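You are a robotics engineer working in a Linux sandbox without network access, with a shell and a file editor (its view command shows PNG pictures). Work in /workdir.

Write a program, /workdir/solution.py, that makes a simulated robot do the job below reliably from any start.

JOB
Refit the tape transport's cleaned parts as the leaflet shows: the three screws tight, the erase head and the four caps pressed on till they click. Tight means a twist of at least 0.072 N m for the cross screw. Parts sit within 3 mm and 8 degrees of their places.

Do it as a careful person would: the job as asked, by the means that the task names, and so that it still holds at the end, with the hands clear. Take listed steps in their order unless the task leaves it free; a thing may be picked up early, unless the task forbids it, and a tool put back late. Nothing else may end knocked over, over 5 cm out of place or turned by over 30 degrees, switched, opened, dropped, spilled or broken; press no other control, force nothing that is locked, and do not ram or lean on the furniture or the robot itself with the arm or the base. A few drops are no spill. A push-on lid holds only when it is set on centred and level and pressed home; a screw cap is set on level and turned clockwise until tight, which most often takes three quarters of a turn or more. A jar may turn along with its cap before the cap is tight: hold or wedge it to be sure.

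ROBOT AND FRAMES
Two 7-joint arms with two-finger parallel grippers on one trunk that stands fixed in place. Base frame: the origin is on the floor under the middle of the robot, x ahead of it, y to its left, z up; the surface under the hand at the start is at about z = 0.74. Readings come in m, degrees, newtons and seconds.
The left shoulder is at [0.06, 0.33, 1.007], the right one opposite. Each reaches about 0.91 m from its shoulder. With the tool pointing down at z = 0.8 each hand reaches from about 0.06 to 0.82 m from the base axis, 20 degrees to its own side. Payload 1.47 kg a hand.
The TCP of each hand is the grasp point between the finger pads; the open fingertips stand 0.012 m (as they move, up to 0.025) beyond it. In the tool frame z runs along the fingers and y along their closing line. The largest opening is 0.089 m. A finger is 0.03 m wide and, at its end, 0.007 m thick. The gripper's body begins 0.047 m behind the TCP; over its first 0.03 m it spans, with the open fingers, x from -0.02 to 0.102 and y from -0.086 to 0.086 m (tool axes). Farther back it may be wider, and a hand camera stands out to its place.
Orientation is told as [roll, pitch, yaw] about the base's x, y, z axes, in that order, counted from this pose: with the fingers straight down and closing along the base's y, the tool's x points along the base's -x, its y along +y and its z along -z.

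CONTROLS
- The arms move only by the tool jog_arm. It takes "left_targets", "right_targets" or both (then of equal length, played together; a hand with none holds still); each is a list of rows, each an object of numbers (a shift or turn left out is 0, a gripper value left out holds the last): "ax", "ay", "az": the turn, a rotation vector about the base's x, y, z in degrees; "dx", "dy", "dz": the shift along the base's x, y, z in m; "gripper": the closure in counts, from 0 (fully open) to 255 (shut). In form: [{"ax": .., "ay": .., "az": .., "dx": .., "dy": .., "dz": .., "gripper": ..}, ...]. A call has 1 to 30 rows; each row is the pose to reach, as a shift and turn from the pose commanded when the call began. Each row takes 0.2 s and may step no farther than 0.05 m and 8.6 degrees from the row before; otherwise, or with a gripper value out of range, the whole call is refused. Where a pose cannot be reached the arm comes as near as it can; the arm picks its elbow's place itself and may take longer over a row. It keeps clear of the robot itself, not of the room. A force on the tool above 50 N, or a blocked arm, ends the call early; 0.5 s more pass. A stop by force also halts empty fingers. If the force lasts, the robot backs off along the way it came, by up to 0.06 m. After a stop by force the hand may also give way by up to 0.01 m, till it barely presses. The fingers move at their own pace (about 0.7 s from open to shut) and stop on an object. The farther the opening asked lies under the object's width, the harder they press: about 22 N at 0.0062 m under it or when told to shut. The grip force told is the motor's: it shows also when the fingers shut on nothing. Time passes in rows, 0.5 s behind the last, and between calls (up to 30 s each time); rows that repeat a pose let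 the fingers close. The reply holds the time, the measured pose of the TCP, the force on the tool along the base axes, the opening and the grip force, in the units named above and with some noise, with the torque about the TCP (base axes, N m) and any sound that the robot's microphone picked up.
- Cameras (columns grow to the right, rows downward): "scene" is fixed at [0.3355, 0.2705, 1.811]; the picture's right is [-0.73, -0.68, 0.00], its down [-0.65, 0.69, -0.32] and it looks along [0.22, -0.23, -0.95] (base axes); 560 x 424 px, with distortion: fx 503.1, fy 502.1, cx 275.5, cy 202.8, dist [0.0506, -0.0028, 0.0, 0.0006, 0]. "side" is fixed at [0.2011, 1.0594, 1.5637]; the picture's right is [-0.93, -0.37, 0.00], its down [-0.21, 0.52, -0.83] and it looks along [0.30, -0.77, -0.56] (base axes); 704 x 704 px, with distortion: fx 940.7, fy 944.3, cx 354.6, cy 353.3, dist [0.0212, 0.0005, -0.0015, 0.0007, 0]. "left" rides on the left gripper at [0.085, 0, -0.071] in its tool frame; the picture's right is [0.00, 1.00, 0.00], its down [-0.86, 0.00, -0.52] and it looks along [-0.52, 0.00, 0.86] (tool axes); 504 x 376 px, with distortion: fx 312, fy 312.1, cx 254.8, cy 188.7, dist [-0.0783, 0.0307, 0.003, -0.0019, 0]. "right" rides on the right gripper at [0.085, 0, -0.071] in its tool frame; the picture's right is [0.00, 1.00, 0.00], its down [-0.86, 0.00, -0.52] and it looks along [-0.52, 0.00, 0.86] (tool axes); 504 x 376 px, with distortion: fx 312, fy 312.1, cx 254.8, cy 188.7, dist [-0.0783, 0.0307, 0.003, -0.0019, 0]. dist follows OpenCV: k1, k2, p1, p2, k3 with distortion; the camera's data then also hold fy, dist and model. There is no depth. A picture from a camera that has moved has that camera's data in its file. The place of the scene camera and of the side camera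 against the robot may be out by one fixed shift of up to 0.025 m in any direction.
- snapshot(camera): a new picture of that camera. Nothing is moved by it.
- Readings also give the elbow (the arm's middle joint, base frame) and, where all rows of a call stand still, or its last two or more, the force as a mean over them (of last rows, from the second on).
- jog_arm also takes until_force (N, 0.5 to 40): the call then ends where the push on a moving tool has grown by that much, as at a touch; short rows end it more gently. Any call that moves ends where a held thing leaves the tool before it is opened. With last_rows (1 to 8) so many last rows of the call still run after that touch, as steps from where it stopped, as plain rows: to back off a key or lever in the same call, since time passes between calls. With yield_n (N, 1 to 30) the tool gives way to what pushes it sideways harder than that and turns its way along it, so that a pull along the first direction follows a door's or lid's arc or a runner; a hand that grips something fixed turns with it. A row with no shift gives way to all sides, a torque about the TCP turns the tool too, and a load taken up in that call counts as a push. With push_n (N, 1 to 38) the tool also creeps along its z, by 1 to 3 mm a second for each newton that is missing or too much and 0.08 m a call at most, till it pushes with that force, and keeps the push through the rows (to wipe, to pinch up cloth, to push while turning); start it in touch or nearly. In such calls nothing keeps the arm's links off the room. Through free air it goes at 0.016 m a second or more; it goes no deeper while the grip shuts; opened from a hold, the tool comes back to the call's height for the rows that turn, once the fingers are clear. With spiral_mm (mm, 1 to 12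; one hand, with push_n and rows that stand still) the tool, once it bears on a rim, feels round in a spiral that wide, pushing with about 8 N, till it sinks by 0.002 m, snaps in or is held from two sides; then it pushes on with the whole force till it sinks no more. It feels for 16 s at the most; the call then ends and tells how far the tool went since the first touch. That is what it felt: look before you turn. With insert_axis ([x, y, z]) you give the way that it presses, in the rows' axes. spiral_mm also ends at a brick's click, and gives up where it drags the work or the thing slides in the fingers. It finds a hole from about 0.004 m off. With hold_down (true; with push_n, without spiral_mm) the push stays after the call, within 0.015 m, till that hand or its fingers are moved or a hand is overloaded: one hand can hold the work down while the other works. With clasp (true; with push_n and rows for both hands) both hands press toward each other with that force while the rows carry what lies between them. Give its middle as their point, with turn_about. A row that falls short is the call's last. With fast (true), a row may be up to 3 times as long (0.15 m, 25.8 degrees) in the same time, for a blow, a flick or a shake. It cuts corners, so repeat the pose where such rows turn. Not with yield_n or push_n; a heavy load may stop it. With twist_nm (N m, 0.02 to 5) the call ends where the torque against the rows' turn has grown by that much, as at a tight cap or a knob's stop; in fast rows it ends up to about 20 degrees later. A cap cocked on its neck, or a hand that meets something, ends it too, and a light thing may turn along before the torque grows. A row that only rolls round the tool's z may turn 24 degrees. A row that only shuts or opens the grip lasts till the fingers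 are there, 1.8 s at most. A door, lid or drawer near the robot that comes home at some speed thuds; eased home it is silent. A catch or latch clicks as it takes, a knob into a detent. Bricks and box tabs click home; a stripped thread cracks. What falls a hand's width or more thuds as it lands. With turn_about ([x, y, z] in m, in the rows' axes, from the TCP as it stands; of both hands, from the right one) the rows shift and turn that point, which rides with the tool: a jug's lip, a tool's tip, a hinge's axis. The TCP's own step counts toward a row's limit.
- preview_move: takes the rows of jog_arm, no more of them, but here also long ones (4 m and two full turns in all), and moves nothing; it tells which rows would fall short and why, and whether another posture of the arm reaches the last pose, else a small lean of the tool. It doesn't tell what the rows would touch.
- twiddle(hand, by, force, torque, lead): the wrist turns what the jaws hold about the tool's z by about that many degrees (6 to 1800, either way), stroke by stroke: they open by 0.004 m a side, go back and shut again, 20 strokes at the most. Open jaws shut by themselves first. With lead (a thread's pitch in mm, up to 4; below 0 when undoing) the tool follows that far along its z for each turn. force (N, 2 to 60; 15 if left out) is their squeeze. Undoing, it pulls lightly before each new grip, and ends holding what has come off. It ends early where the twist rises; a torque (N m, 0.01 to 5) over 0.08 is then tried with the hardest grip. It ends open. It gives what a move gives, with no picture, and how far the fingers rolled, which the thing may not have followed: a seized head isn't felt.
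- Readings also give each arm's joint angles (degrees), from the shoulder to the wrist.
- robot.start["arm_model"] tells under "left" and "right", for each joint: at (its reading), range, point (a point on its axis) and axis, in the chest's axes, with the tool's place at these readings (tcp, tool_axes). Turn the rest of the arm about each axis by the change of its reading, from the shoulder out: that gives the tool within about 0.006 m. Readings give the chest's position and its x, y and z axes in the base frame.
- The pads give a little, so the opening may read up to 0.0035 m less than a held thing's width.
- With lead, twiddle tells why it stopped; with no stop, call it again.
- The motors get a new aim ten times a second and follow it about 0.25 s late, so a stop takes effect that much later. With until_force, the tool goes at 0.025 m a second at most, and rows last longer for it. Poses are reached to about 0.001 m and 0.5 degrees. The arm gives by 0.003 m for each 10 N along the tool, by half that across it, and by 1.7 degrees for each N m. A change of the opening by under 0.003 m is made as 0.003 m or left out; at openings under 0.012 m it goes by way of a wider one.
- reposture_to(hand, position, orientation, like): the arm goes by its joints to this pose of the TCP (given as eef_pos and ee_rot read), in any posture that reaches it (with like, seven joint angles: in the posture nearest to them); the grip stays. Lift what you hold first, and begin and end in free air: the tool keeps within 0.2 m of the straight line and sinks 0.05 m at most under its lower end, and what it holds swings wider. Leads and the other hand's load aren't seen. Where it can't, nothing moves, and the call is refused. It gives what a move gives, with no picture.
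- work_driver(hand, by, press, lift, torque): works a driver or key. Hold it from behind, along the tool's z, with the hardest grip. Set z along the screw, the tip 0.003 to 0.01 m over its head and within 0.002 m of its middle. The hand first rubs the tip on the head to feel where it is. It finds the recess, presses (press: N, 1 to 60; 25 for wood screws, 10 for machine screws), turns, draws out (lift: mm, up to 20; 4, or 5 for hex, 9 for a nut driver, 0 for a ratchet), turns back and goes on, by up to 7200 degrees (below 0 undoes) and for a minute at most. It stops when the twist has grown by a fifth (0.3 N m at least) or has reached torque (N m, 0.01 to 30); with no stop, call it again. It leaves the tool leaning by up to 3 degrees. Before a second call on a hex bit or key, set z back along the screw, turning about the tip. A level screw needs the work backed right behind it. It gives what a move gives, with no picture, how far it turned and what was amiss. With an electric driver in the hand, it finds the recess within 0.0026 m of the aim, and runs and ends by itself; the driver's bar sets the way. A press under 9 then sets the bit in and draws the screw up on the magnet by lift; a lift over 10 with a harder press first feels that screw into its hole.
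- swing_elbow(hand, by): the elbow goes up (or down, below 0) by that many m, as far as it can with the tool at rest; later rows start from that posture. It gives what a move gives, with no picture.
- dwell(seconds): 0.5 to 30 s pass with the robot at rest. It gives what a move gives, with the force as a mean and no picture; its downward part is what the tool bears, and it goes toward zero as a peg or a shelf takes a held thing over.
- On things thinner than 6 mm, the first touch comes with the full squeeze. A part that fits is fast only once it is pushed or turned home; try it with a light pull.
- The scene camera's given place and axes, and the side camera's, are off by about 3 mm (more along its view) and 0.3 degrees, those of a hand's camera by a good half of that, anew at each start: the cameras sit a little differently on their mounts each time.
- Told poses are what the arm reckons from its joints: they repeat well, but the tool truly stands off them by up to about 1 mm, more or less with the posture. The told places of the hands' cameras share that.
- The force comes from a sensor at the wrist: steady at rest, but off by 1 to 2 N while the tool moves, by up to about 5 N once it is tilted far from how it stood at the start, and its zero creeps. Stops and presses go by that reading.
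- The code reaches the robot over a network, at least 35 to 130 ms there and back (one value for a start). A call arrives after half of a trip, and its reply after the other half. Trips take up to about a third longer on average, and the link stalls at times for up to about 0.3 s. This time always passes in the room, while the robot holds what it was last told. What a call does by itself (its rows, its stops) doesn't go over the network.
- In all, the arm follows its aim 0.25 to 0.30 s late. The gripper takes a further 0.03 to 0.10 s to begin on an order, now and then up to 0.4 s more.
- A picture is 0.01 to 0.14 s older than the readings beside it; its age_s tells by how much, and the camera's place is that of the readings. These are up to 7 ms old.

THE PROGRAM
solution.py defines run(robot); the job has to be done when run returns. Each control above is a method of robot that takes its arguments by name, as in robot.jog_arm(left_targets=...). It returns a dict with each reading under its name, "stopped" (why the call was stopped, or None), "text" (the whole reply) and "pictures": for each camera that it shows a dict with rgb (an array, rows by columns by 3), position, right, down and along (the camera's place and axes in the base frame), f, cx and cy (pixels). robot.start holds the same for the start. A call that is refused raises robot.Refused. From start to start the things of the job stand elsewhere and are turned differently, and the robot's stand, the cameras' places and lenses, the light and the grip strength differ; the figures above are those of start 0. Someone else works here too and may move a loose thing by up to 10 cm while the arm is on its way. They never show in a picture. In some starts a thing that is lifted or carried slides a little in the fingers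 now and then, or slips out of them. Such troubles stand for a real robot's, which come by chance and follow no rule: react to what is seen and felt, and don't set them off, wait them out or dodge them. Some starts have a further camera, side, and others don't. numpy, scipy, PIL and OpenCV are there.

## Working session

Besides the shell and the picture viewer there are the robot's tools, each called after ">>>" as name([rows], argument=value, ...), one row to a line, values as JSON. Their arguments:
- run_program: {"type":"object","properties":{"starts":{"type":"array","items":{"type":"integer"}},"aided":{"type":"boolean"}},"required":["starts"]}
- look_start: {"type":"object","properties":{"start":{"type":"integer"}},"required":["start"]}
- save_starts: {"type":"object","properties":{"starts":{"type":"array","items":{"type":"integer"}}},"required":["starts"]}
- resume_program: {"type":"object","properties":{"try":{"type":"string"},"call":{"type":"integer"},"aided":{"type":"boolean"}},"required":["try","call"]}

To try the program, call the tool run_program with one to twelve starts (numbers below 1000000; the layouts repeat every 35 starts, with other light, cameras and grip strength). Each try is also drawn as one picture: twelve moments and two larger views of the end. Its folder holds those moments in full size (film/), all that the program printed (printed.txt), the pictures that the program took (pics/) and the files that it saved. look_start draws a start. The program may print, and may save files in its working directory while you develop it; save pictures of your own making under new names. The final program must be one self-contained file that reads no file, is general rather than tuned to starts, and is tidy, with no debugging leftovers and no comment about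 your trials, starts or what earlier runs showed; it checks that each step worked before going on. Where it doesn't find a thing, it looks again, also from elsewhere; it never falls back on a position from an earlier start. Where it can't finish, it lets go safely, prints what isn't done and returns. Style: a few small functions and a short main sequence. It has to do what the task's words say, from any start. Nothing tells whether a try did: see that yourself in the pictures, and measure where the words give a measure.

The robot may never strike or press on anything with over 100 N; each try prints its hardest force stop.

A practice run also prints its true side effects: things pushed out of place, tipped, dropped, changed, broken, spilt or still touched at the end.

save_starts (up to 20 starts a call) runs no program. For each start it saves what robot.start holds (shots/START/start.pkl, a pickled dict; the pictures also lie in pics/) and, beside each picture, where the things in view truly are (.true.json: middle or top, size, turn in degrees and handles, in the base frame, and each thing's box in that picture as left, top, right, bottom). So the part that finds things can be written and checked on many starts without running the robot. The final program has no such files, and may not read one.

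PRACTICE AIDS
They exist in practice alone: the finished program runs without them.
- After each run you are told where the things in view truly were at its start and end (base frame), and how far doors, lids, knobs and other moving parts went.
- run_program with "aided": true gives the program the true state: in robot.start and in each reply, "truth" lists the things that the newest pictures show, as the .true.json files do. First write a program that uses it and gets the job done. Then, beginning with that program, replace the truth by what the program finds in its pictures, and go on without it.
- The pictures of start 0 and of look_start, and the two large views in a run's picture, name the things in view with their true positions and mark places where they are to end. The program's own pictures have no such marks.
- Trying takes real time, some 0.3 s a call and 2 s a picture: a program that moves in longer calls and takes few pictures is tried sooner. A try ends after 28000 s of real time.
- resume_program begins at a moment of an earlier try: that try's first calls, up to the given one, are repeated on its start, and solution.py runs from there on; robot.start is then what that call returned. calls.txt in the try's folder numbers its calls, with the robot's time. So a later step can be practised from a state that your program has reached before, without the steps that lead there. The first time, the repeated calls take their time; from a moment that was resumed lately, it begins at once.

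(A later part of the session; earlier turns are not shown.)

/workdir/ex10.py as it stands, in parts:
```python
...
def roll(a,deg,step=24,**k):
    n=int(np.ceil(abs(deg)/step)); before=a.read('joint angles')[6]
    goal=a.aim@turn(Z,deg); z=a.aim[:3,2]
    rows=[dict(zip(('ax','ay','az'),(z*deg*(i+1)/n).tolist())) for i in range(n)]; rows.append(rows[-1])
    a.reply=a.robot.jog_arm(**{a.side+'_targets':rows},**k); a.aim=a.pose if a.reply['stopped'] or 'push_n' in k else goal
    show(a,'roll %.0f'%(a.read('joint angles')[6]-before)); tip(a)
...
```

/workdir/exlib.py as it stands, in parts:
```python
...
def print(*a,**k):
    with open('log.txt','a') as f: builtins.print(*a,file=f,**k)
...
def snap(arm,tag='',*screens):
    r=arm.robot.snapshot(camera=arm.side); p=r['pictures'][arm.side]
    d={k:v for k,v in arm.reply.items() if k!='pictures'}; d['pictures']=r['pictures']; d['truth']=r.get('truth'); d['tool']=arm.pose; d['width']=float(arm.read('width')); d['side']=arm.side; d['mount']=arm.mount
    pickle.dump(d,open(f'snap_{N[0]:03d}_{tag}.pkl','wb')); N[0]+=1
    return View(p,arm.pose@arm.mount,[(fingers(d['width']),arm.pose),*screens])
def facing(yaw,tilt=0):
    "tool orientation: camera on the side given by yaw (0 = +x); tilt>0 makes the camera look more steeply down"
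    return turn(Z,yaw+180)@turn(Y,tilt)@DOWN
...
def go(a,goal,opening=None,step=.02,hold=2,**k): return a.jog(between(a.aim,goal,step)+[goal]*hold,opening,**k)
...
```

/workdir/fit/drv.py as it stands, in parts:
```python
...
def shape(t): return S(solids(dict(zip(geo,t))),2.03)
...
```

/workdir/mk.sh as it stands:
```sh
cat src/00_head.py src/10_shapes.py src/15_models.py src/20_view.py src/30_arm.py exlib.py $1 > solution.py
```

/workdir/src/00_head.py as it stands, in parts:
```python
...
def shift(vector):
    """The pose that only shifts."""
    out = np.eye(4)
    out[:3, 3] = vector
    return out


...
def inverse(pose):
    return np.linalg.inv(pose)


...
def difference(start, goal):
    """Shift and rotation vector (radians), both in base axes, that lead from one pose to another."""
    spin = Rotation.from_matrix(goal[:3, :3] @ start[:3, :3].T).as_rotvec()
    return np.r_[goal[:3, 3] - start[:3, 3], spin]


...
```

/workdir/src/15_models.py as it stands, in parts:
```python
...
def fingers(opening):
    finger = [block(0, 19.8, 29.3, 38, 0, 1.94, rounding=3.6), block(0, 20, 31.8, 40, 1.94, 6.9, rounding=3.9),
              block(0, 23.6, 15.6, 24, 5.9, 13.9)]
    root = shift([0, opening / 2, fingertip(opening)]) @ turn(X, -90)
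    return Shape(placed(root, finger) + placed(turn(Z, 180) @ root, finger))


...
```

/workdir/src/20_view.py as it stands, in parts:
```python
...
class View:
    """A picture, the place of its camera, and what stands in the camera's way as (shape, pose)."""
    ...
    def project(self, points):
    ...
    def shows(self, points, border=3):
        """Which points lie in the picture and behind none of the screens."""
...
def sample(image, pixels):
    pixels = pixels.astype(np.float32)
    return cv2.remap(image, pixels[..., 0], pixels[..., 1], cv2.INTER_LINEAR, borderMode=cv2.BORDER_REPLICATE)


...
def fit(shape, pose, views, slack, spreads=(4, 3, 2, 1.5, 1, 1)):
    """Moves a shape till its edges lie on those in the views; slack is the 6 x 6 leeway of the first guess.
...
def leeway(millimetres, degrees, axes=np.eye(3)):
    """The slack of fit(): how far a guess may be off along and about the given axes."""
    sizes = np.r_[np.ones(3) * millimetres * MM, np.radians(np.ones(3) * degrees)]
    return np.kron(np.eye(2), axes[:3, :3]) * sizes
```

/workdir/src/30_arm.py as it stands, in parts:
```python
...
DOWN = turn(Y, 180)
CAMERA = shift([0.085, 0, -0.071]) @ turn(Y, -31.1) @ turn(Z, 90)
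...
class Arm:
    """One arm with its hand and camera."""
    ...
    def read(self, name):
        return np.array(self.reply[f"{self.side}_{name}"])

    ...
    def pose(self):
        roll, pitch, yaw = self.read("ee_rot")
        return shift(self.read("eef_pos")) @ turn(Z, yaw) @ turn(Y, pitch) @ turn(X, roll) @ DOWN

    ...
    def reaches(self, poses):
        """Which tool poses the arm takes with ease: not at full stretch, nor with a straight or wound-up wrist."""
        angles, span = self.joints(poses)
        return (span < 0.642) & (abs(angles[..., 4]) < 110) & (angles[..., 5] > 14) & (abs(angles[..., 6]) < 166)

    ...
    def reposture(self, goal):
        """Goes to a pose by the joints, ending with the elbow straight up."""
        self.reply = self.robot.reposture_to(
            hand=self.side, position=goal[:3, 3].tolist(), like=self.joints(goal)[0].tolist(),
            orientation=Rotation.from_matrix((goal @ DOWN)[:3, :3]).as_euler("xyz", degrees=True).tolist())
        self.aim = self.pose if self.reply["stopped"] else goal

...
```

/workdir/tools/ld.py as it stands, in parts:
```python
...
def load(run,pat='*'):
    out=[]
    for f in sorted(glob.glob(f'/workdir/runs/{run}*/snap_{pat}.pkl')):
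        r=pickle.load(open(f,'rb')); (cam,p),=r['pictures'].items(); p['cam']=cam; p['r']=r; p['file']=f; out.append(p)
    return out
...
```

View /workdir/v/a.png

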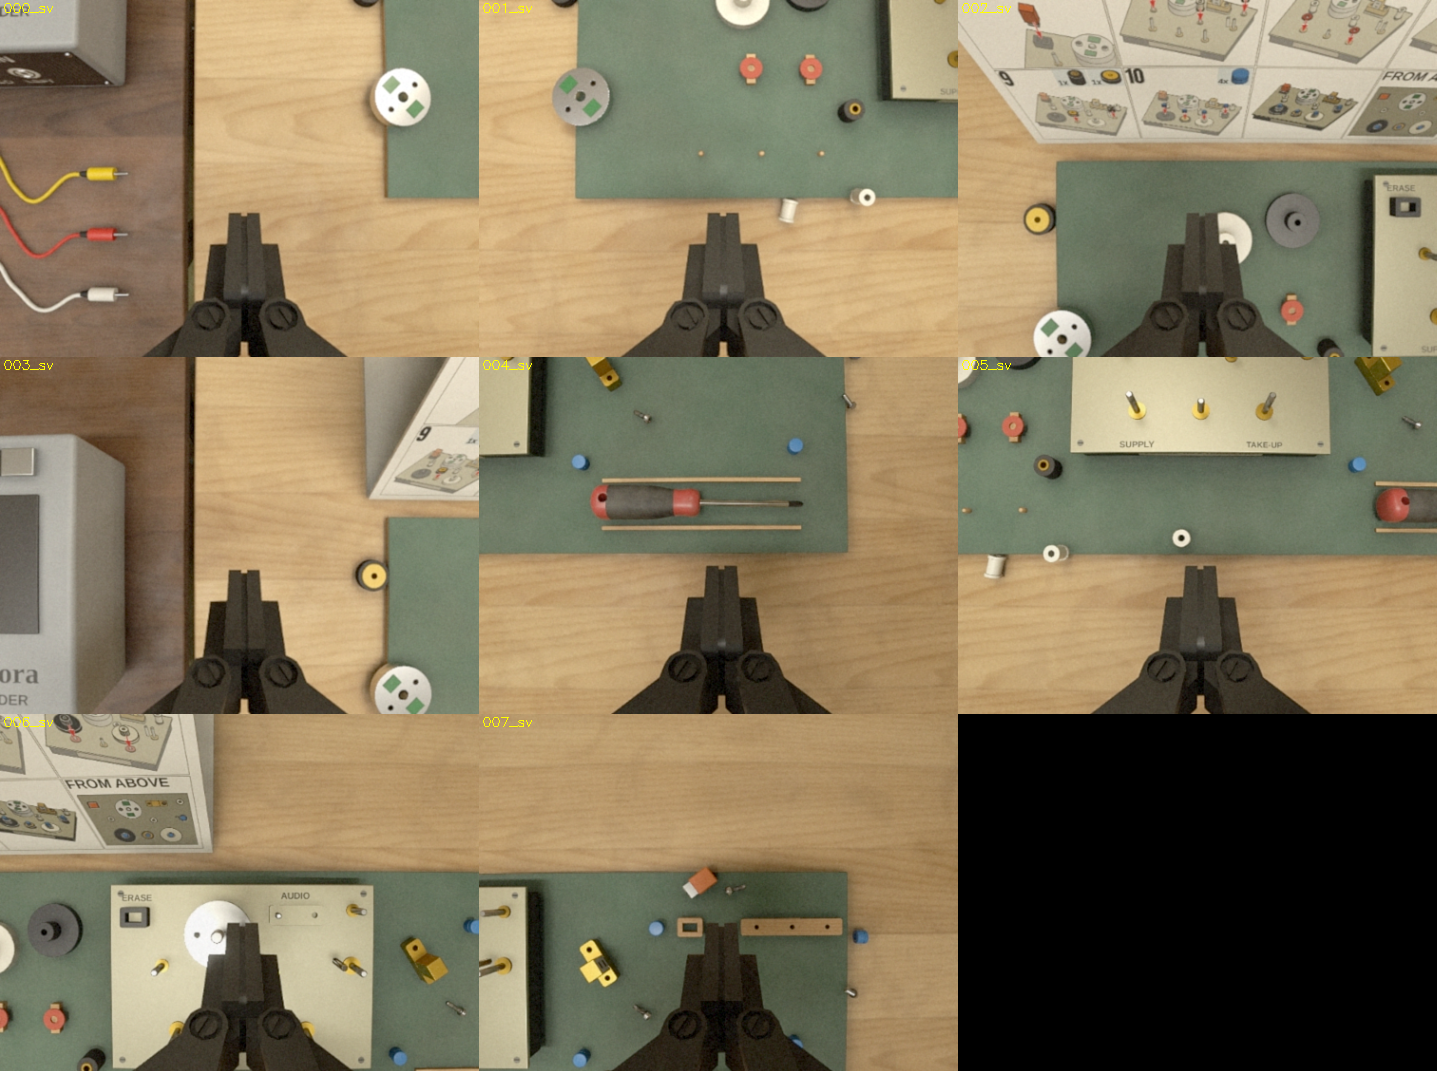

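```bash
cd /workdir; cat tools/base.py | head -30; cat > tools/rel.py <<'EOF'
import json,glob,numpy as np
def things(n):
    out={}
    for f in glob.glob(f'/workdir/shots/{n}/pics/*.true.json'):
        for t in json.load(open(f))['things']: out[(t['name'],tuple(t['centre']))]=t
    return list(out.values())
if __name__=='__main__':
    R={}
    for n in range(35):
        T=things(n); w=sorted([t['centre'] for t in T if 'washer' in t['name']],key=lambda c:c[1]); c=[t for t in T if 'chassis' in t['name']][0]
        a=np.radians(c['yaw']); Rm=np.array([[np.cos(a),-np.sin(a)],[np.sin(a),np.cos(a)]]); H=np.array([[-.038,.042],[-.002,.042],[.064,.058]])@Rm.T+c['centre'][:2]
        d=[np.linalg.norm(H-[.06,.33*s],axis=1).max() for s in(1,-1)]
        print(n,c['centre'][:2],c['yaw'],[(round(x[0]-c['centre'][0],3),round(x[1]-c['centre'][1],3),x[2]) for x in w],np.round(d,3))
        for t in T: R.setdefault(t['name'],[]).append(np.array(t['centre'])-c['centre'])
    for k,v in R.items(): v=np.array(v); print(k,len(v),v.min(0).round(3),v.max(0).round(3))
EOF
python tools/rel.py
```

```text
import numpy as np, cv2, pickle, time
from scipy.spatial.transform import Rotation as Rot
R0=np.diag([-1.,1.,-1.])
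def rot(roll=0,pitch=0,yaw=0): return Rot.from_euler('xyz',[roll,pitch,yaw],degrees=True).as_matrix()@R0
class Arm:
    def __init__(s,robot,name,st): s.robot,s.name,s.st=robot,name,st
    def get(s,k): return s.st['r'][s.name+'_'+k]
    @property
    def p(s): return np.array(s.get('eef_pos'))
    @property
    def R(s): return rot(*s.get('ee_rot'))
    def jog(s,rows,**k):
        s.st['r']=s.robot.jog_arm(**{s.name+'_targets':rows},**k); return s.st['r']
    def go(s,p=None,R=None,g=None,step=.04,hold=0,**k):
        d=np.zeros(3) if p is None else np.array(p)-s.p
        w=np.zeros(3) if R is None else Rot.from_matrix(R@s.R.T).as_rotvec(degrees=True)
        n=int(max(1,np.ceil(np.linalg.norm(d)/step),np.ceil(np.linalg.norm(w)/8)))
        rows=[]
        for i in list(range(1,n+1))+[n]*hold:
            r=dict(zip(['dx','dy','dz','ax','ay','az'],[float(x) for x in np.r_[d,w]*i/n]))
            if g is not None: r['gripper']=g
            rows.append(r)
        return s.jog(rows,**k)
N=[0]
def snap(robot,cam,tag=''):
    r=robot.snapshot(camera=cam); p=r['pictures'][cam]
    pickle.dump({k:v for k,v in r.items()},open(f'snap_{N[0]:03d}_{tag}.pkl','wb')); N[0]+=1
    return p
0 [0.617, -0.059] -69.0 [(-0.004, 0.189, 0.756), (-0.004, 0.249, 0.756)] [0.765 0.675]
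1 [0.72, -0.118] 96.0 [(-0.057, 0.198, 0.756), (-0.057, 0.258, 0.756)] [0.792 0.654]
2 [0.663, -0.16] -90.0 [(-0.05, 0.19, 0.756), (-0.05, 0.25, 0.756)] [0.862 0.678]
3 [0.644, 0.005] 2.0 [(-0.031, 0.175, 0.756), (-0.031, 0.235, 0.756)] [0.698 0.757]
4 [0.663, -0.06] -90.0 [(-0.05, 0.19, 0.756), (-0.05, 0.25, 0.756)] [0.802 0.715]
5 [0.631, -0.026] 180.0 [(-0.018, 0.256, 0.756), (-0.018, 0.316, 0.756)] [0.728 0.663]
6 [0.556, -0.13] -164.0 [(0.057, 0.16, 0.756), (0.057, 0.22, 0.756)] [0.732 0.57 ]
7 [0.663, -0.16] -90.0 [(-0.05, 0.19, 0.756), (-0.05, 0.25, 0.756)] [0.862 0.678]
8 [0.672, -0.068] 89.0 [(-0.059, 0.198, 0.756), (-0.059, 0.258, 0.756)] [0.717 0.644]
9 [0.663, -0.11] -90.0 [(-0.05, 0.19, 0.756), (-0.05, 0.25, 0.756)] [0.831 0.695]
10 [0.663, -0.16] -90.0 [(-0.05, 0.19, 0.756), (-0.05, 0.25, 0.756)] [0.862 0.678]
11 [0.663, -0.11] -90.0 [(-0.05, 0.19, 0.756), (-0.05, 0.25, 0.756)] [0.831 0.695]
12 [0.564, -0.001] 90.0 [(0.049, 0.181, 0.756), (0.049, 0.241, 0.756)] [0.591 0.594]
13 [0.583, -0.157] 171.0 [(0.03, 0.237, 0.756), (0.03, 0.297, 0.756)] [0.77  0.568]
14 [0.62, -0.015] -67.0 [(-0.007, 0.195, 0.756), (-0.007, 0.255, 0.756)] [0.744 0.697]
15 [0.592, 0.036] -180.0 [(0.021, 0.194, 0.756), (0.021, 0.254, 0.756)] [0.662 0.656]
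16 [0.604, -0.21] -2.0 [(0.001, 0.22, 0.756), (0.0, 0.28, 0.756)] [0.779 0.635]
17 [0.663, -0.06] -90.0 [(-0.05, 0.19, 0.756), (-0.05, 0.25, 0.756)] [0.802 0.715]
18 [0.594, -0.137] 2.0 [(0.019, 0.217, 0.756), (0.019, 0.277, 0.756)] [0.722 0.647]
19 [0.556, -0.076] 20.0 [(0.057, 0.206, 0.756), (0.057, 0.266, 0.756)] [0.629 0.63 ]
20 [0.713, 0.04] -90.0 [(-0.05, 0.19, 0.756), (-0.05, 0.25, 0.756)] [0.794 0.806]
21 [0.597, 0.046] -14.0 [(0.005, 0.19, 0.756), (0.006, 0.25, 0.756)] [0.66  0.741]
22 [0.663, -0.01] -90.0 [(-0.05, 0.19, 0.756), (-0.05, 0.25, 0.756)] [0.775 0.738]
23 [0.691, -0.056] -89.0 [(-0.052, 0.189, 0.756), (-0.052, 0.249, 0.756)] [0.823 0.742]
24 [0.663, 0.04] -90.0 [(-0.05, 0.19, 0.756), (-0.05, 0.25, 0.756)] [0.75  0.763]
25 [0.604, -0.012] 31.0 [(0.059, 0.192, 0.756), (0.059, 0.252, 0.756)] [0.625 0.696]
26 [0.644, -0.064] 95.0 [(-0.031, 0.194, 0.756), (-0.031, 0.254, 0.756)] [0.698 0.614]
27 [0.663, -0.06] -90.0 [(-0.05, 0.19, 0.756), (-0.05, 0.25, 0.756)] [0.802 0.715]
28 [0.583, 0.059] -179.0 [(0.03, 0.171, 0.756), (0.03, 0.231, 0.756)] [0.643 0.661]
29 [0.61, -0.142] 87.0 [(0.003, 0.172, 0.756), (0.003, 0.232, 0.756)] [0.717 0.557]
30 [0.568, -0.031] -83.0 [(0.045, 0.211, 0.756), (0.045, 0.271, 0.756)] [0.709 0.643]
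31 [0.713, -0.06] -90.0 [(-0.05, 0.19, 0.756), (-0.05, 0.25, 0.756)] [0.844 0.76 ]
32 [0.663, -0.06] -90.0 [(-0.05, 0.19, 0.756), (-0.05, 0.25, 0.756)] [0.802 0.715]
33 [0.614, 0.049] 93.0 [(-0.001, 0.181, 0.756), (-0.001, 0.241, 0.756)] [0.606 0.661]
34 [0.578, -0.025] -6.0 [(0.035, 0.255, 0.756), (0.035, 0.315, 0.756)] [0.662 0.687]
tape transport chassis 35 [0. 0. 0.] [0. 0. 0.]
thrust washer 70 [-0.059  0.16  -0.025] [ 0.059  0.316 -0.025]
supply reel table 35 [-0.086  0.063 -0.03 ] [ 0.184  0.485 -0.022]
take-up reel table 35 [-0.108  0.212 -0.03 ] [ 0.166  0.517 -0.022]
idler wheel 35 [-0.109  0.057 -0.035] [ 0.159  0.491 -0.027]
pinch roller 35 [-0.114  0.135 -0.031] [ 0.185  0.544 -0.023]
guide roller 105 [-0.36  -0.141 -0.034] [-0.028  0.447 -0.022]
head drum 35 [-0.115  0.171 -0.035] [ 0.152  0.513 -0.027]
audio head 35 [-0.115 -0.428 -0.025] [ 0.199 -0.049 -0.017]
retaining cap 140 [-0.115 -0.461 -0.036] [ 0.225  0.006 -0.028]
```

```bash
cd /workdir; cat > ex12.py <<'EOF'
def find_mat(views):
    grid=np.stack(np.meshgrid(np.arange(.25,1,.004),np.arange(-.8,.7,.004),[.748],indexing='ij'),-1)[:,:,0]
    votes=np.zeros(grid.shape[:2],np.float32)
    for v in views:
        px=v.project(grid); c=sample(v.image,px); ok=v.shows(grid.reshape(-1,3)).reshape(votes.shape)&(px[...,1]<270)
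        votes+=ok*np.where(c[...,0]<.97*c[...,1],1,-1)
    s=cv2.blur(votes,(212,69),borderType=cv2.BORDER_CONSTANT); return grid.reshape(-1,3)[s.argmax()]
def run(robot):
    L,R=Arm(robot,'left'),Arm(robot,'right'); V=[]
    for a in (L,R):
        a.go(shift([.45,.33*a.sign,1.03])@DOWN); a.reposture(shift([.58,.33*a.sign,1.03])@facing(0)); go(a,a.aim)
        v=snap(a,'cal'); v2=View(robot.snapshot(camera=a.side)['pictures'][a.side],np.eye(4)) if 0 else v
        v.pose=np.eye(4); v.eye=np.zeros(3); v.screens=[]
        p,q=fit(fingers(float(a.read('width'))),inverse(CAMERA),[v],leeway(2,.2),(6,4,3,2,1.5,1,1)); a.mount=inverse(p); print('mount',(difference(CAMERA,a.mount)*[1e3,1e3,1e3,57.3,57.3,57.3]).round(2),q)
        v.pose=a.pose@a.mount; v.eye=v.pose[:3,3]; v.screens=[(fingers(float(a.read('width'))),a.pose)]; V.append(v)
        go(a,shift([.55,.45*a.sign,1.03])@facing(0),step=.045,hold=0)
    m=find_mat(V); print('mat',m); pickle.dump(m,open('mat.pkl','wb'))
    for a in (L,R):
        for x,z,t,ys in((-.04,.93,0,(.40,.24,.08)),(.075,.91,31,(.08,.24,.40))):
            for y in ys:
                g=shift([m[0]+x,m[1]+y*a.sign,z])@facing(0,t); go(a,g,step=.045); snap(a,'sv'); print(a.reply['t'],a.reaches(g),a.read('joint angles'))
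        go(a,shift([.55,.45*a.sign,1.03])@facing(0),step=.045,hold=0)
EOF
sh mk.sh ex12.py
```

```text
(no output)
```

>>> run_program(starts=[1,2,3,4,5,6,7,8,9,12,16,20])

```text
start 1: the program ran to its end; ended at 47 s after 36 calls; force stops 0; side effects: none; picture: runs/025_start1/film.png
truly, at the start (base frame, m): tape transport chassis middle [0.72, -0.118, 0.781], turned 96.0 degrees; thrust washer middle [0.663, 0.08, 0.756], turned -90.0 degrees; supply reel table middle [0.728, 0.134, 0.759], turned 110.0 degrees; thrust washer middle [0.663, 0.14, 0.756], turned -90.0 degrees; take-up reel table middle [0.707, 0.374, 0.751], turned 150.0 degrees; idler wheel middle [0.713, 0.203, 0.754], turned 171.0 degrees; pinch roller middle [0.606, 0.14, 0.758], turned -116.0 degrees; guide roller middle [0.36, 0.08, 0.751], turned 160.0 degrees; guide roller middle [0.537, -0.073, 0.759], turned 140.0 degrees; guide roller middle [0.576, -0.062, 0.759], turned 138.0 degrees; head drum middle [0.637, 0.241, 0.754], turned -79.0 degrees; audio head middle [0.825, -0.524, 0.761], turned -30.0 degrees; retaining cap middle [0.679, -0.444, 0.753], turned -83.0 degrees; retaining cap middle [0.784, -0.44, 0.753], turned 92.0 degrees; retaining cap middle [0.724, -0.517, 0.753], turned -70.0 degrees; retaining cap middle [0.673, -0.413, 0.753], turned -74.0 degrees
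truly, at the end (base frame, m): tape transport chassis middle [0.72, -0.118, 0.781], turned 96.0 degrees; thrust washer middle [0.663, 0.08, 0.756], turned -90.0 degrees; supply reel table middle [0.728, 0.134, 0.759], turned 110.0 degrees; thrust washer middle [0.663, 0.14, 0.756], turned -90.0 degrees; take-up reel table middle [0.707, 0.374, 0.751], turned 150.0 degrees; idler wheel middle [0.713, 0.203, 0.754], turned 171.0 degrees; pinch roller middle [0.606, 0.14, 0.758], turned -116.0 degrees; guide roller middle [0.36, 0.08, 0.751], turned 160.0 degrees; guide roller middle [0.537, -0.073, 0.759], turned 140.0 degrees; guide roller middle [0.576, -0.062, 0.759], turned 138.0 degrees; head drum middle [0.637, 0.241, 0.754], turned -79.0 degrees; audio head middle [0.825, -0.524, 0.761], turned -30.0 degrees; retaining cap middle [0.679, -0.444, 0.753], turned -83.0 degrees; retaining cap middle [0.784, -0.44, 0.753], turned 92.0 degrees; retaining cap middle [0.724, -0.517, 0.753], turned -70.0 degrees; retaining cap middle [0.673, -0.413, 0.753], turned -74.0 degrees

start 2: the program ran to its end; ended at 42 s after 36 calls; force stops 0; side effects: none; picture: runs/025_start2/film.png
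truly, at the start (base frame, m): tape transport chassis middle [0.663, -0.16, 0.781], turned -90.0 degrees; thrust washer middle [0.613, 0.03, 0.756], turned -90.0 degrees; supply reel table middle [0.706, 0.053, 0.759], turned -96.0 degrees; thrust washer middle [0.613, 0.09, 0.756], turned -90.0 degrees; take-up reel table middle [0.689, 0.146, 0.759], turned 87.0 degrees; idler wheel middle [0.694, 0.326, 0.746], turned 53.0 degrees; pinch roller middle [0.584, -0.01, 0.758], turned 66.0 degrees; guide roller middle [0.463, -0.138, 0.751], turned 108.0 degrees; guide roller middle [0.536, 0.029, 0.759], turned 171.0 degrees; guide roller middle [0.498, 0.194, 0.759], turned -166.0 degrees; head drum middle [0.703, 0.22, 0.754], turned -90.0 degrees; audio head middle [0.683, -0.318, 0.764], turned -15.0 degrees; retaining cap middle [0.669, -0.468, 0.753], turned -152.0 degrees; retaining cap middle [0.782, -0.473, 0.745], turned 115.0 degrees; retaining cap middle [0.664, -0.608, 0.745], turned -161.0 degrees; retaining cap middle [0.595, -0.337, 0.753], turned 107.0 degrees
truly, at the end (base frame, m): tape transport chassis middle [0.663, -0.16, 0.781], turned -90.0 degrees; thrust washer middle [0.613, 0.03, 0.756], turned -90.0 degrees; supply reel table middle [0.706, 0.053, 0.759], turned -96.0 degrees; thrust washer middle [0.613, 0.09, 0.756], turned -90.0 degrees; take-up reel table middle [0.689, 0.146, 0.759], turned 87.0 degrees; idler wheel middle [0.694, 0.326, 0.746], turned 53.0 degrees; pinch roller middle [0.584, -0.01, 0.758], turned 66.0 degrees; guide roller middle [0.463, -0.138, 0.751], turned 108.0 degrees; guide roller middle [0.536, 0.029, 0.759], turned 171.0 degrees; guide roller middle [0.498, 0.194, 0.759], turned -166.0 degrees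; head drum middle [0.703, 0.22, 0.754], turned -90.0 degrees; audio head middle [0.683, -0.318, 0.764], turned -15.0 degrees; retaining cap middle [0.669, -0.468, 0.753], turned -152.0 degrees; retaining cap middle [0.782, -0.473, 0.745], turned 115.0 degrees; retaining cap middle [0.664, -0.608, 0.745], turned -161.0 degrees; retaining cap middle [0.595, -0.337, 0.753], turned 107.0 degrees

start 3: the program ran to its end; ended at 42 s after 36 calls; force stops 0; side effects: none; picture: runs/025_start3/film.png
truly, at the start (base frame, m): tape transport chassis middle [0.644, 0.005, 0.781], turned 2.0 degrees; thrust washer middle [0.613, 0.18, 0.756], turned -90.0 degrees; supply reel table middle [0.692, 0.176, 0.759], turned -135.0 degrees; thrust washer middle [0.613, 0.24, 0.756], turned -90.0 degrees; take-up reel table middle [0.703, 0.275, 0.759], turned -90.0 degrees; idler wheel middle [0.556, 0.44, 0.746], turned -81.0 degrees; pinch roller middle [0.627, 0.307, 0.758], turned 39.0 degrees; guide roller middle [0.466, -0.01, 0.751], turned 52.0 degrees; guide roller middle [0.525, 0.385, 0.759], turned -180.0 degrees; guide roller middle [0.503, 0.324, 0.759], turned -84.0 degrees; head drum middle [0.73, 0.385, 0.754], turned -63.0 degrees; audio head middle [0.604, -0.277, 0.764], turned -77.0 degrees; retaining cap middle [0.779, -0.235, 0.745], turned 109.0 degrees; retaining cap middle [0.751, -0.377, 0.753], turned 9.0 degrees; retaining cap middle [0.607, -0.456, 0.745], turned 90.0 degrees; retaining cap middle [0.582, -0.115, 0.753], turned -30.0 degrees
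truly, at the end (base frame, m): tape transport chassis middle [0.644, 0.005, 0.781], turned 2.0 degrees; thrust washer middle [0.613, 0.18, 0.756], turned -90.0 degrees; supply reel table middle [0.692, 0.176, 0.759], turned -135.0 degrees; thrust washer middle [0.613, 0.24, 0.756], turned -90.0 degrees; take-up reel table middle [0.703, 0.275, 0.759], turned -90.0 degrees; idler wheel middle [0.556, 0.44, 0.746], turned -81.0 degrees; pinch roller middle [0.627, 0.307, 0.758], turned 39.0 degrees; guide roller middle [0.466, -0.01, 0.751], turned 52.0 degrees; guide roller middle [0.525, 0.385, 0.759], turned -180.0 degrees; guide roller middle [0.503, 0.324, 0.759], turned -84.0 degrees; head drum middle [0.73, 0.385, 0.754], turned -63.0 degrees; audio head middle [0.604, -0.277, 0.764], turned -77.0 degrees; retaining cap middle [0.779, -0.235, 0.745], turned 109.0 degrees; retaining cap middle [0.751, -0.377, 0.753], turned 9.0 degrees; retaining cap middle [0.607, -0.456, 0.745], turned 90.0 degrees; retaining cap middle [0.582, -0.115, 0.753], turned -30.0 degrees

start 4: the program ran to its end; ended at 43 s after 36 calls; force stops 0; side effects: none; picture: runs/025_start4/film.png
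truly, at the start (base frame, m): tape transport chassis middle [0.663, -0.06, 0.781], turned -90.0 degrees; thrust washer middle [0.613, 0.13, 0.756], turned -90.0 degrees; supply reel table middle [0.6, 0.4, 0.751], turned 170.0 degrees; thrust washer middle [0.613, 0.19, 0.756], turned -90.0 degrees; take-up reel table middle [0.707, 0.173, 0.759], turned -103.0 degrees; idler wheel middle [0.633, 0.282, 0.754], turned -99.0 degrees; pinch roller middle [0.578, 0.32, 0.758], turned 57.0 degrees; guide roller middle [0.406, 0.288, 0.751], turned -109.0 degrees; guide roller middle [0.502, 0.332, 0.759], turned -97.0 degrees; guide roller middle [0.464, -0.037, 0.751], turned 86.0 degrees; head drum middle [0.706, 0.268, 0.754], turned -124.0 degrees; audio head middle [0.668, -0.397, 0.764], turned 118.0 degrees; retaining cap middle [0.778, -0.345, 0.745], turned 119.0 degrees; retaining cap middle [0.771, -0.292, 0.745], turned 52.0 degrees; retaining cap middle [0.78, -0.397, 0.745], turned 29.0 degrees; retaining cap middle [0.608, -0.205, 0.753], turned -28.0 degrees
truly, at the end (base frame, m): tape transport chassis middle [0.663, -0.06, 0.781], turned -90.0 degrees; thrust washer middle [0.613, 0.13, 0.756], turned -90.0 degrees; supply reel table middle [0.6, 0.4, 0.751], turned 170.0 degrees; thrust washer middle [0.613, 0.19, 0.756], turned -90.0 degrees; take-up reel table middle [0.707, 0.173, 0.759], turned -103.0 degrees; idler wheel middle [0.633, 0.282, 0.754], turned -99.0 degrees; pinch roller middle [0.578, 0.32, 0.758], turned 57.0 degrees; guide roller middle [0.406, 0.288, 0.751], turned -109.0 degrees; guide roller middle [0.502, 0.332, 0.759], turned -97.0 degrees; guide roller middle [0.464, -0.037, 0.751], turned 86.0 degrees; head drum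 middle [0.706, 0.268, 0.754], turned -124.0 degrees; audio head middle [0.668, -0.397, 0.764], turned 118.0 degrees; retaining cap middle [0.778, -0.345, 0.745], turned 119.0 degrees; retaining cap middle [0.771, -0.292, 0.745], turned 52.0 degrees; retaining cap middle [0.78, -0.397, 0.745], turned 29.0 degrees; retaining cap middle [0.608, -0.205, 0.753], turned -28.0 degrees

start 5: the program ran to its end; ended at 42 s after 36 calls; force stops 0; side effects: none; picture: runs/025_start5/film.png
truly, at the start (base frame, m): tape transport chassis middle [0.631, -0.026, 0.781], turned 180.0 degrees; thrust washer middle [0.613, 0.23, 0.756], turned -90.0 degrees; supply reel table middle [0.733, 0.223, 0.759], turned -152.0 degrees; thrust washer middle [0.613, 0.29, 0.756], turned -90.0 degrees; take-up reel table middle [0.719, 0.34, 0.759], turned 41.0 degrees; idler wheel middle [0.623, 0.336, 0.754], turned -126.0 degrees; pinch roller middle [0.606, 0.518, 0.75], turned -41.0 degrees; guide roller middle [0.496, 0.183, 0.759], turned -44.0 degrees; guide roller middle [0.485, 0.259, 0.759], turned -57.0 degrees; guide roller middle [0.467, -0.006, 0.747], turned -86.0 degrees; head drum middle [0.626, 0.424, 0.754], turned 24.0 degrees; audio head middle [0.65, -0.217, 0.764], turned 63.0 degrees; retaining cap middle [0.75, -0.289, 0.753], turned -139.0 degrees; retaining cap middle [0.597, -0.4, 0.745], turned 47.0 degrees; retaining cap middle [0.577, -0.262, 0.753], turned 167.0 degrees; retaining cap middle [0.67, -0.153, 0.753], turned 32.0 degrees
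truly, at the end (base frame, m): tape transport chassis middle [0.631, -0.026, 0.781], turned 180.0 degrees; thrust washer middle [0.613, 0.23, 0.756], turned -90.0 degrees; supply reel table middle [0.733, 0.223, 0.759], turned -152.0 degrees; thrust washer middle [0.613, 0.29, 0.756], turned -90.0 degrees; take-up reel table middle [0.719, 0.34, 0.759], turned 41.0 degrees; idler wheel middle [0.623, 0.336, 0.754], turned -126.0 degrees; pinch roller middle [0.606, 0.518, 0.75], turned -41.0 degrees; guide roller middle [0.496, 0.183, 0.759], turned -44.0 degrees; guide roller middle [0.485, 0.259, 0.759], turned -57.0 degrees; guide roller middle [0.467, -0.006, 0.747], turned -86.0 degrees; head drum middle [0.626, 0.424, 0.754], turned 24.0 degrees; audio head middle [0.65, -0.217, 0.764], turned 63.0 degrees; retaining cap middle [0.75, -0.289, 0.753], turned -139.0 degrees; retaining cap middle [0.597, -0.4, 0.745], turned 47.0 degrees; retaining cap middle [0.577, -0.262, 0.753], turned 167.0 degrees; retaining cap middle [0.67, -0.153, 0.753], turned 32.0 degrees

start 6: the program ran to its end; ended at 46 s after 36 calls; force stops 0; side effects: none; picture: runs/025_start6/film.png
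truly, at the start (base frame, m): tape transport chassis middle [0.556, -0.13, 0.781], turned -164.0 degrees; thrust washer middle [0.613, 0.03, 0.756], turned -90.0 degrees; supply reel table middle [0.74, 0.099, 0.759], turned 93.0 degrees; thrust washer middle [0.613, 0.09, 0.756], turned -90.0 degrees; take-up reel table middle [0.722, 0.284, 0.756], turned -145.0 degrees; idler wheel middle [0.707, 0.166, 0.754], turned -116.0 degrees; pinch roller middle [0.649, 0.129, 0.758], turned -154.0 degrees; guide roller middle [0.492, 0.05, 0.759], turned 173.0 degrees; guide roller middle [0.468, 0.09, 0.751], turned -99.0 degrees; guide roller middle [0.465, 0.015, 0.751], turned -133.0 degrees; head drum middle [0.618, 0.326, 0.746], turned 130.0 degrees; audio head middle [0.694, -0.386, 0.764], turned 29.0 degrees; retaining cap middle [0.737, -0.227, 0.753], turned -110.0 degrees; retaining cap middle [0.778, -0.586, 0.745], turned 168.0 degrees; retaining cap middle [0.704, -0.343, 0.753], turned -112.0 degrees; retaining cap middle [0.776, -0.348, 0.745], turned -90.0 degrees
truly, at the end (base frame, m): tape transport chassis middle [0.556, -0.13, 0.781], turned -164.0 degrees; thrust washer middle [0.613, 0.03, 0.756], turned -90.0 degrees; supply reel table middle [0.74, 0.099, 0.759], turned 93.0 degrees; thrust washer middle [0.613, 0.09, 0.756], turned -90.0 degrees; take-up reel table middle [0.722, 0.284, 0.756], turned -145.0 degrees; idler wheel middle [0.707, 0.166, 0.754], turned -116.0 degrees; pinch roller middle [0.649, 0.129, 0.758], turned -154.0 degrees; guide roller middle [0.492, 0.05, 0.759], turned 173.0 degrees; guide roller middle [0.468, 0.09, 0.751], turned -99.0 degrees; guide roller middle [0.465, 0.015, 0.751], turned -133.0 degrees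; head drum middle [0.618, 0.326, 0.746], turned 130.0 degrees; audio head middle [0.694, -0.386, 0.764], turned 29.0 degrees; retaining cap middle [0.737, -0.227, 0.753], turned -110.0 degrees; retaining cap middle [0.778, -0.586, 0.745], turned 168.0 degrees; retaining cap middle [0.704, -0.343, 0.753], turned -112.0 degrees; retaining cap middle [0.776, -0.348, 0.745], turned -90.0 degrees

start 7: the program ran to its end; ended at 47 s after 36 calls; force stops 0; side effects: none; picture: runs/025_start7/film.png
truly, at the start (base frame, m): tape transport chassis middle [0.663, -0.16, 0.781], turned -90.0 degrees; thrust washer middle [0.613, 0.03, 0.756], turned -90.0 degrees; supply reel table middle [0.703, 0.03, 0.759], turned -90.0 degrees; thrust washer middle [0.613, 0.09, 0.756], turned -90.0 degrees; take-up reel table middle [0.684, 0.098, 0.759], turned 87.0 degrees; idler wheel middle [0.703, 0.287, 0.746], turned 171.0 degrees; pinch roller middle [0.57, -0.009, 0.758], turned 64.0 degrees; guide roller middle [0.5, -0.142, 0.759], turned -14.0 degrees; guide roller middle [0.471, 0.052, 0.747], turned -103.0 degrees; guide roller middle [0.485, -0.019, 0.759], turned 33.0 degrees; head drum middle [0.585, 0.259, 0.754], turned 136.0 degrees; audio head middle [0.673, -0.34, 0.764], turned 33.0 degrees; retaining cap middle [0.59, -0.534, 0.753], turned -14.0 degrees; retaining cap middle [0.707, -0.397, 0.753], turned -159.0 degrees; retaining cap middle [0.575, -0.319, 0.753], turned -9.0 degrees; retaining cap middle [0.697, -0.603, 0.747], turned -1.0 degrees
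truly, at the end (base frame, m): tape transport chassis middle [0.663, -0.16, 0.781], turned -90.0 degrees; thrust washer middle [0.613, 0.03, 0.756], turned -90.0 degrees; supply reel table middle [0.703, 0.03, 0.759], turned -90.0 degrees; thrust washer middle [0.613, 0.09, 0.756], turned -90.0 degrees; take-up reel table middle [0.684, 0.098, 0.759], turned 87.0 degrees; idler wheel middle [0.703, 0.287, 0.746], turned 171.0 degrees; pinch roller middle [0.57, -0.009, 0.758], turned 64.0 degrees; guide roller middle [0.5, -0.142, 0.759], turned -14.0 degrees; guide roller middle [0.471, 0.052, 0.747], turned -103.0 degrees; guide roller middle [0.485, -0.019, 0.759], turned 33.0 degrees; head drum middle [0.585, 0.259, 0.754], turned 136.0 degrees; audio head middle [0.673, -0.34, 0.764], turned 33.0 degrees; retaining cap middle [0.59, -0.534, 0.753], turned -14.0 degrees; retaining cap middle [0.707, -0.397, 0.753], turned -159.0 degrees; retaining cap middle [0.575, -0.319, 0.753], turned -9.0 degrees; retaining cap middle [0.697, -0.603, 0.747], turned -1.0 degrees

start 8: the program ran to its end; ended at 47 s after 36 calls; force stops 0; side effects: none; picture: runs/025_start8/film.png
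truly, at the start (base frame, m): tape transport chassis middle [0.672, -0.068, 0.781], turned 89.0 degrees; thrust washer middle [0.613, 0.13, 0.756], turned -90.0 degrees; supply reel table middle [0.648, 0.288, 0.759], turned -12.0 degrees; thrust washer middle [0.613, 0.19, 0.756], turned -90.0 degrees; take-up reel table middle [0.717, 0.417, 0.751], turned -40.0 degrees; idler wheel middle [0.715, 0.335, 0.754], turned 81.0 degrees; pinch roller middle [0.622, 0.39, 0.75], turned -48.0 degrees; guide roller middle [0.52, 0.004, 0.759], turned 134.0 degrees; guide roller middle [0.465, 0.317, 0.751], turned -133.0 degrees; guide roller middle [0.464, -0.106, 0.751], turned -79.0 degrees; head drum middle [0.557, 0.33, 0.754], turned -78.0 degrees; audio head middle [0.746, -0.285, 0.764], turned -11.0 degrees; retaining cap middle [0.628, -0.508, 0.745], turned -66.0 degrees; retaining cap middle [0.603, -0.313, 0.753], turned -2.0 degrees; retaining cap middle [0.576, -0.474, 0.753], turned -107.0 degrees; retaining cap middle [0.688, -0.253, 0.753], turned -158.0 degrees
truly, at the end (base frame, m): tape transport chassis middle [0.672, -0.068, 0.781], turned 89.0 degrees; thrust washer middle [0.613, 0.13, 0.756], turned -90.0 degrees; supply reel table middle [0.648, 0.288, 0.759], turned -12.0 degrees; thrust washer middle [0.613, 0.19, 0.756], turned -90.0 degrees; take-up reel table middle [0.717, 0.417, 0.751], turned -40.0 degrees; idler wheel middle [0.715, 0.335, 0.754], turned 81.0 degrees; pinch roller middle [0.622, 0.39, 0.75], turned -48.0 degrees; guide roller middle [0.52, 0.004, 0.759], turned 134.0 degrees; guide roller middle [0.465, 0.317, 0.751], turned -133.0 degrees; guide roller middle [0.464, -0.106, 0.751], turned -79.0 degrees;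 head drum middle [0.557, 0.33, 0.754], turned -78.0 degrees; audio head middle [0.746, -0.285, 0.764], turned -11.0 degrees; retaining cap middle [0.628, -0.508, 0.745], turned -66.0 degrees; retaining cap middle [0.603, -0.313, 0.753], turned -2.0 degrees; retaining cap middle [0.576, -0.474, 0.753], turned -107.0 degrees; retaining cap middle [0.688, -0.253, 0.753], turned -158.0 degrees

start 9: the program ran to its end; ended at 45 s after 36 calls; force stops 0; side effects: none; picture: runs/025_start9/film.png
truly, at the start (base frame, m): tape transport chassis middle [0.663, -0.11, 0.781], turned -90.0 degrees; thrust washer middle [0.613, 0.08, 0.756], turned -90.0 degrees; supply reel table middle [0.726, 0.068, 0.759], turned -49.0 degrees; thrust washer middle [0.613, 0.14, 0.756], turned -90.0 degrees; take-up reel table middle [0.724, 0.159, 0.759], turned -13.0 degrees; idler wheel middle [0.599, 0.34, 0.746], turned -87.0 degrees; pinch roller middle [0.625, 0.198, 0.758], turned 174.0 degrees; guide roller middle [0.41, -0.021, 0.751], turned -103.0 degrees; guide roller middle [0.466, 0.069, 0.751], turned 112.0 degrees; guide roller middle [0.419, -0.072, 0.751], turned 107.0 degrees; head drum middle [0.716, 0.315, 0.754], turned 23.0 degrees; audio head middle [0.776, -0.406, 0.761], turned 40.0 degrees; retaining cap middle [0.659, -0.262, 0.753], turned 50.0 degrees; retaining cap middle [0.548, -0.142, 0.753], turned 69.0 degrees; retaining cap middle [0.677, -0.375, 0.753], turned -19.0 degrees; retaining cap middle [0.78, -0.47, 0.747], turned -112.0 degrees
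truly, at the end (base frame, m): tape transport chassis middle [0.663, -0.11, 0.781], turned -90.0 degrees; thrust washer middle [0.613, 0.08, 0.756], turned -90.0 degrees; supply reel table middle [0.726, 0.068, 0.759], turned -49.0 degrees; thrust washer middle [0.613, 0.14, 0.756], turned -90.0 degrees; take-up reel table middle [0.724, 0.159, 0.759], turned -13.0 degrees; idler wheel middle [0.599, 0.34, 0.746], turned -87.0 degrees; pinch roller middle [0.625, 0.198, 0.758], turned 174.0 degrees; guide roller middle [0.41, -0.021, 0.751], turned -103.0 degrees; guide roller middle [0.466, 0.069, 0.751], turned 112.0 degrees; guide roller middle [0.419, -0.072, 0.751], turned 107.0 degrees; head drum middle [0.716, 0.315, 0.754], turned 23.0 degrees; audio head middle [0.776, -0.406, 0.761], turned 40.0 degrees; retaining cap middle [0.659, -0.262, 0.753], turned 50.0 degrees; retaining cap middle [0.548, -0.142, 0.753], turned 69.0 degrees; retaining cap middle [0.677, -0.375, 0.753], turned -19.0 degrees; retaining cap middle [0.78, -0.47, 0.747], turned -112.0 degrees

start 12: the program ran to its end; ended at 41 s after 36 calls; force stops 0; side effects: none; picture: runs/025_start12/film.png
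truly, at the start (base frame, m): tape transport chassis middle [0.564, -0.001, 0.781], turned 90.0 degrees; thrust washer middle [0.613, 0.18, 0.756], turned -90.0 degrees; supply reel table middle [0.703, 0.062, 0.759], turned -36.0 degrees; thrust washer middle [0.613, 0.24, 0.756], turned -90.0 degrees; take-up reel table middle [0.671, 0.388, 0.759], turned 135.0 degrees; idler wheel middle [0.559, 0.471, 0.746], turned 14.0 degrees; pinch roller middle [0.572, 0.359, 0.758], turned 85.0 degrees; guide roller middle [0.402, 0.134, 0.751], turned 16.0 degrees; guide roller middle [0.435, 0.095, 0.751], turned 110.0 degrees; guide roller middle [0.353, 0.296, 0.751], turned -9.0 degrees; head drum middle [0.576, 0.302, 0.754], turned 100.0 degrees; audio head middle [0.741, -0.185, 0.764], turned 115.0 degrees; retaining cap middle [0.779, -0.455, 0.745], turned 149.0 degrees; retaining cap middle [0.762, -0.238, 0.753], turned 105.0 degrees; retaining cap middle [0.774, -0.409, 0.745], turned -105.0 degrees; retaining cap middle [0.665, -0.168, 0.753], turned -27.0 degrees
truly, at the end (base frame, m): tape transport chassis middle [0.564, -0.001, 0.781], turned 90.0 degrees; thrust washer middle [0.613, 0.18, 0.756], turned -90.0 degrees; supply reel table middle [0.703, 0.062, 0.759], turned -36.0 degrees; thrust washer middle [0.613, 0.24, 0.756], turned -90.0 degrees; take-up reel table middle [0.671, 0.388, 0.759], turned 135.0 degrees; idler wheel middle [0.559, 0.471, 0.746], turned 14.0 degrees; pinch roller middle [0.572, 0.359, 0.758], turned 85.0 degrees; guide roller middle [0.402, 0.134, 0.751], turned 16.0 degrees; guide roller middle [0.435, 0.095, 0.751], turned 110.0 degrees; guide roller middle [0.353, 0.296, 0.751], turned -9.0 degrees; head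 drum middle [0.576, 0.302, 0.754], turned 100.0 degrees; audio head middle [0.741, -0.185, 0.764], turned 115.0 degrees; retaining cap middle [0.779, -0.455, 0.745], turned 149.0 degrees; retaining cap middle [0.762, -0.238, 0.753], turned 105.0 degrees; retaining cap middle [0.774, -0.409, 0.745], turned -105.0 degrees; retaining cap middle [0.665, -0.168, 0.753], turned -27.0 degrees

start 16: the program ran to its end; ended at 43 s after 36 calls; force stops 0; side effects: none; picture: runs/025_start16/film.png
truly, at the start (base frame, m): tape transport chassis middle [0.604, -0.21, 0.781], turned -2.0 degrees; thrust washer middle [0.605, 0.01, 0.756], turned -90.0 degrees; supply reel table middle [0.707, -0.051, 0.759], turned -127.0 degrees; thrust washer middle [0.604, 0.07, 0.756], turned -90.0 degrees; take-up reel table middle [0.701, 0.051, 0.759], turned 67.0 degrees; idler wheel middle [0.582, 0.131, 0.754], turned -30.0 degrees; pinch roller middle [0.625, 0.322, 0.75], turned -147.0 degrees; guide roller middle [0.404, -0.004, 0.751], turned 36.0 degrees; guide roller middle [0.445, 0.044, 0.751], turned 170.0 degrees; guide roller middle [0.495, -0.079, 0.759], turned 83.0 degrees; head drum middle [0.708, 0.303, 0.746], turned -171.0 degrees; audio head middle [0.78, -0.292, 0.756], turned 74.0 degrees; retaining cap middle [0.652, -0.426, 0.753], turned 162.0 degrees; retaining cap middle [0.735, -0.362, 0.753], turned 70.0 degrees; retaining cap middle [0.659, -0.607, 0.753], turned 25.0 degrees; retaining cap middle [0.671, -0.387, 0.753], turned 156.0 degrees
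truly, at the end (base frame, m): tape transport chassis middle [0.604, -0.21, 0.781], turned -2.0 degrees; thrust washer middle [0.605, 0.01, 0.756], turned -90.0 degrees; supply reel table middle [0.707, -0.051, 0.759], turned -127.0 degrees; thrust washer middle [0.604, 0.07, 0.756], turned -90.0 degrees; take-up reel table middle [0.701, 0.051, 0.759], turned 67.0 degrees; idler wheel middle [0.582, 0.131, 0.754], turned -30.0 degrees; pinch roller middle [0.625, 0.322, 0.75], turned -147.0 degrees; guide roller middle [0.404, -0.004, 0.751], turned 36.0 degrees; guide roller middle [0.445, 0.044, 0.751], turned 170.0 degrees; guide roller middle [0.495, -0.079, 0.759], turned 83.0 degrees; head drum middle [0.708, 0.303, 0.746], turned -171.0 degrees; audio head middle [0.78, -0.292, 0.756], turned 74.0 degrees; retaining cap middle [0.652, -0.426, 0.753], turned 162.0 degrees; retaining cap middle [0.735, -0.362, 0.753], turned 70.0 degrees; retaining cap middle [0.659, -0.607, 0.753], turned 25.0 degrees; retaining cap middle [0.671, -0.387, 0.753], turned 156.0 degrees

start 20: the program ran to its end; ended at 42 s after 36 calls; force stops 0; side effects: none; picture: runs/025_start20/film.png
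truly, at the start (base frame, m): tape transport chassis middle [0.713, 0.04, 0.781], turned -90.0 degrees; thrust washer middle [0.663, 0.23, 0.756], turned -90.0 degrees; supply reel table middle [0.728, 0.241, 0.759], turned 66.0 degrees; thrust washer middle [0.663, 0.29, 0.756], turned -90.0 degrees; take-up reel table middle [0.779, 0.426, 0.759], turned 42.0 degrees; idler wheel middle [0.782, 0.329, 0.754], turned 49.0 degrees; pinch roller middle [0.625, 0.389, 0.758], turned -78.0 degrees; guide roller middle [0.475, 0.157, 0.751], turned -169.0 degrees; guide roller middle [0.536, -0.004, 0.759], turned -93.0 degrees; guide roller middle [0.513, 0.373, 0.751], turned 175.0 degrees; head drum middle [0.611, 0.523, 0.746], turned 52.0 degrees; audio head middle [0.649, -0.287, 0.764], turned -170.0 degrees; retaining cap middle [0.719, -0.263, 0.753], turned -169.0 degrees; retaining cap middle [0.644, -0.359, 0.753], turned -139.0 degrees; retaining cap middle [0.708, -0.208, 0.753], turned 17.0 degrees; retaining cap middle [0.682, -0.243, 0.753], turned -154.0 degrees
truly, at the end (base frame, m): tape transport chassis middle [0.713, 0.04, 0.781], turned -90.0 degrees; thrust washer middle [0.663, 0.23, 0.756], turned -90.0 degrees; supply reel table middle [0.728, 0.241, 0.759], turned 66.0 degrees; thrust washer middle [0.663, 0.29, 0.756], turned -90.0 degrees; take-up reel table middle [0.779, 0.426, 0.759], turned 42.0 degrees; idler wheel middle [0.782, 0.329, 0.754], turned 49.0 degrees; pinch roller middle [0.625, 0.389, 0.758], turned -78.0 degrees; guide roller middle [0.475, 0.157, 0.751], turned -169.0 degrees; guide roller middle [0.536, -0.004, 0.759], turned -93.0 degrees; guide roller middle [0.513, 0.373, 0.751], turned 175.0 degrees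; head drum middle [0.611, 0.523, 0.746], turned 52.0 degrees; audio head middle [0.649, -0.287, 0.764], turned -170.0 degrees; retaining cap middle [0.719, -0.263, 0.753], turned -169.0 degrees; retaining cap middle [0.644, -0.359, 0.753], turned -139.0 degrees; retaining cap middle [0.708, -0.208, 0.753], turned 17.0 degrees; retaining cap middle [0.682, -0.243, 0.753], turned -154.0 degrees
```

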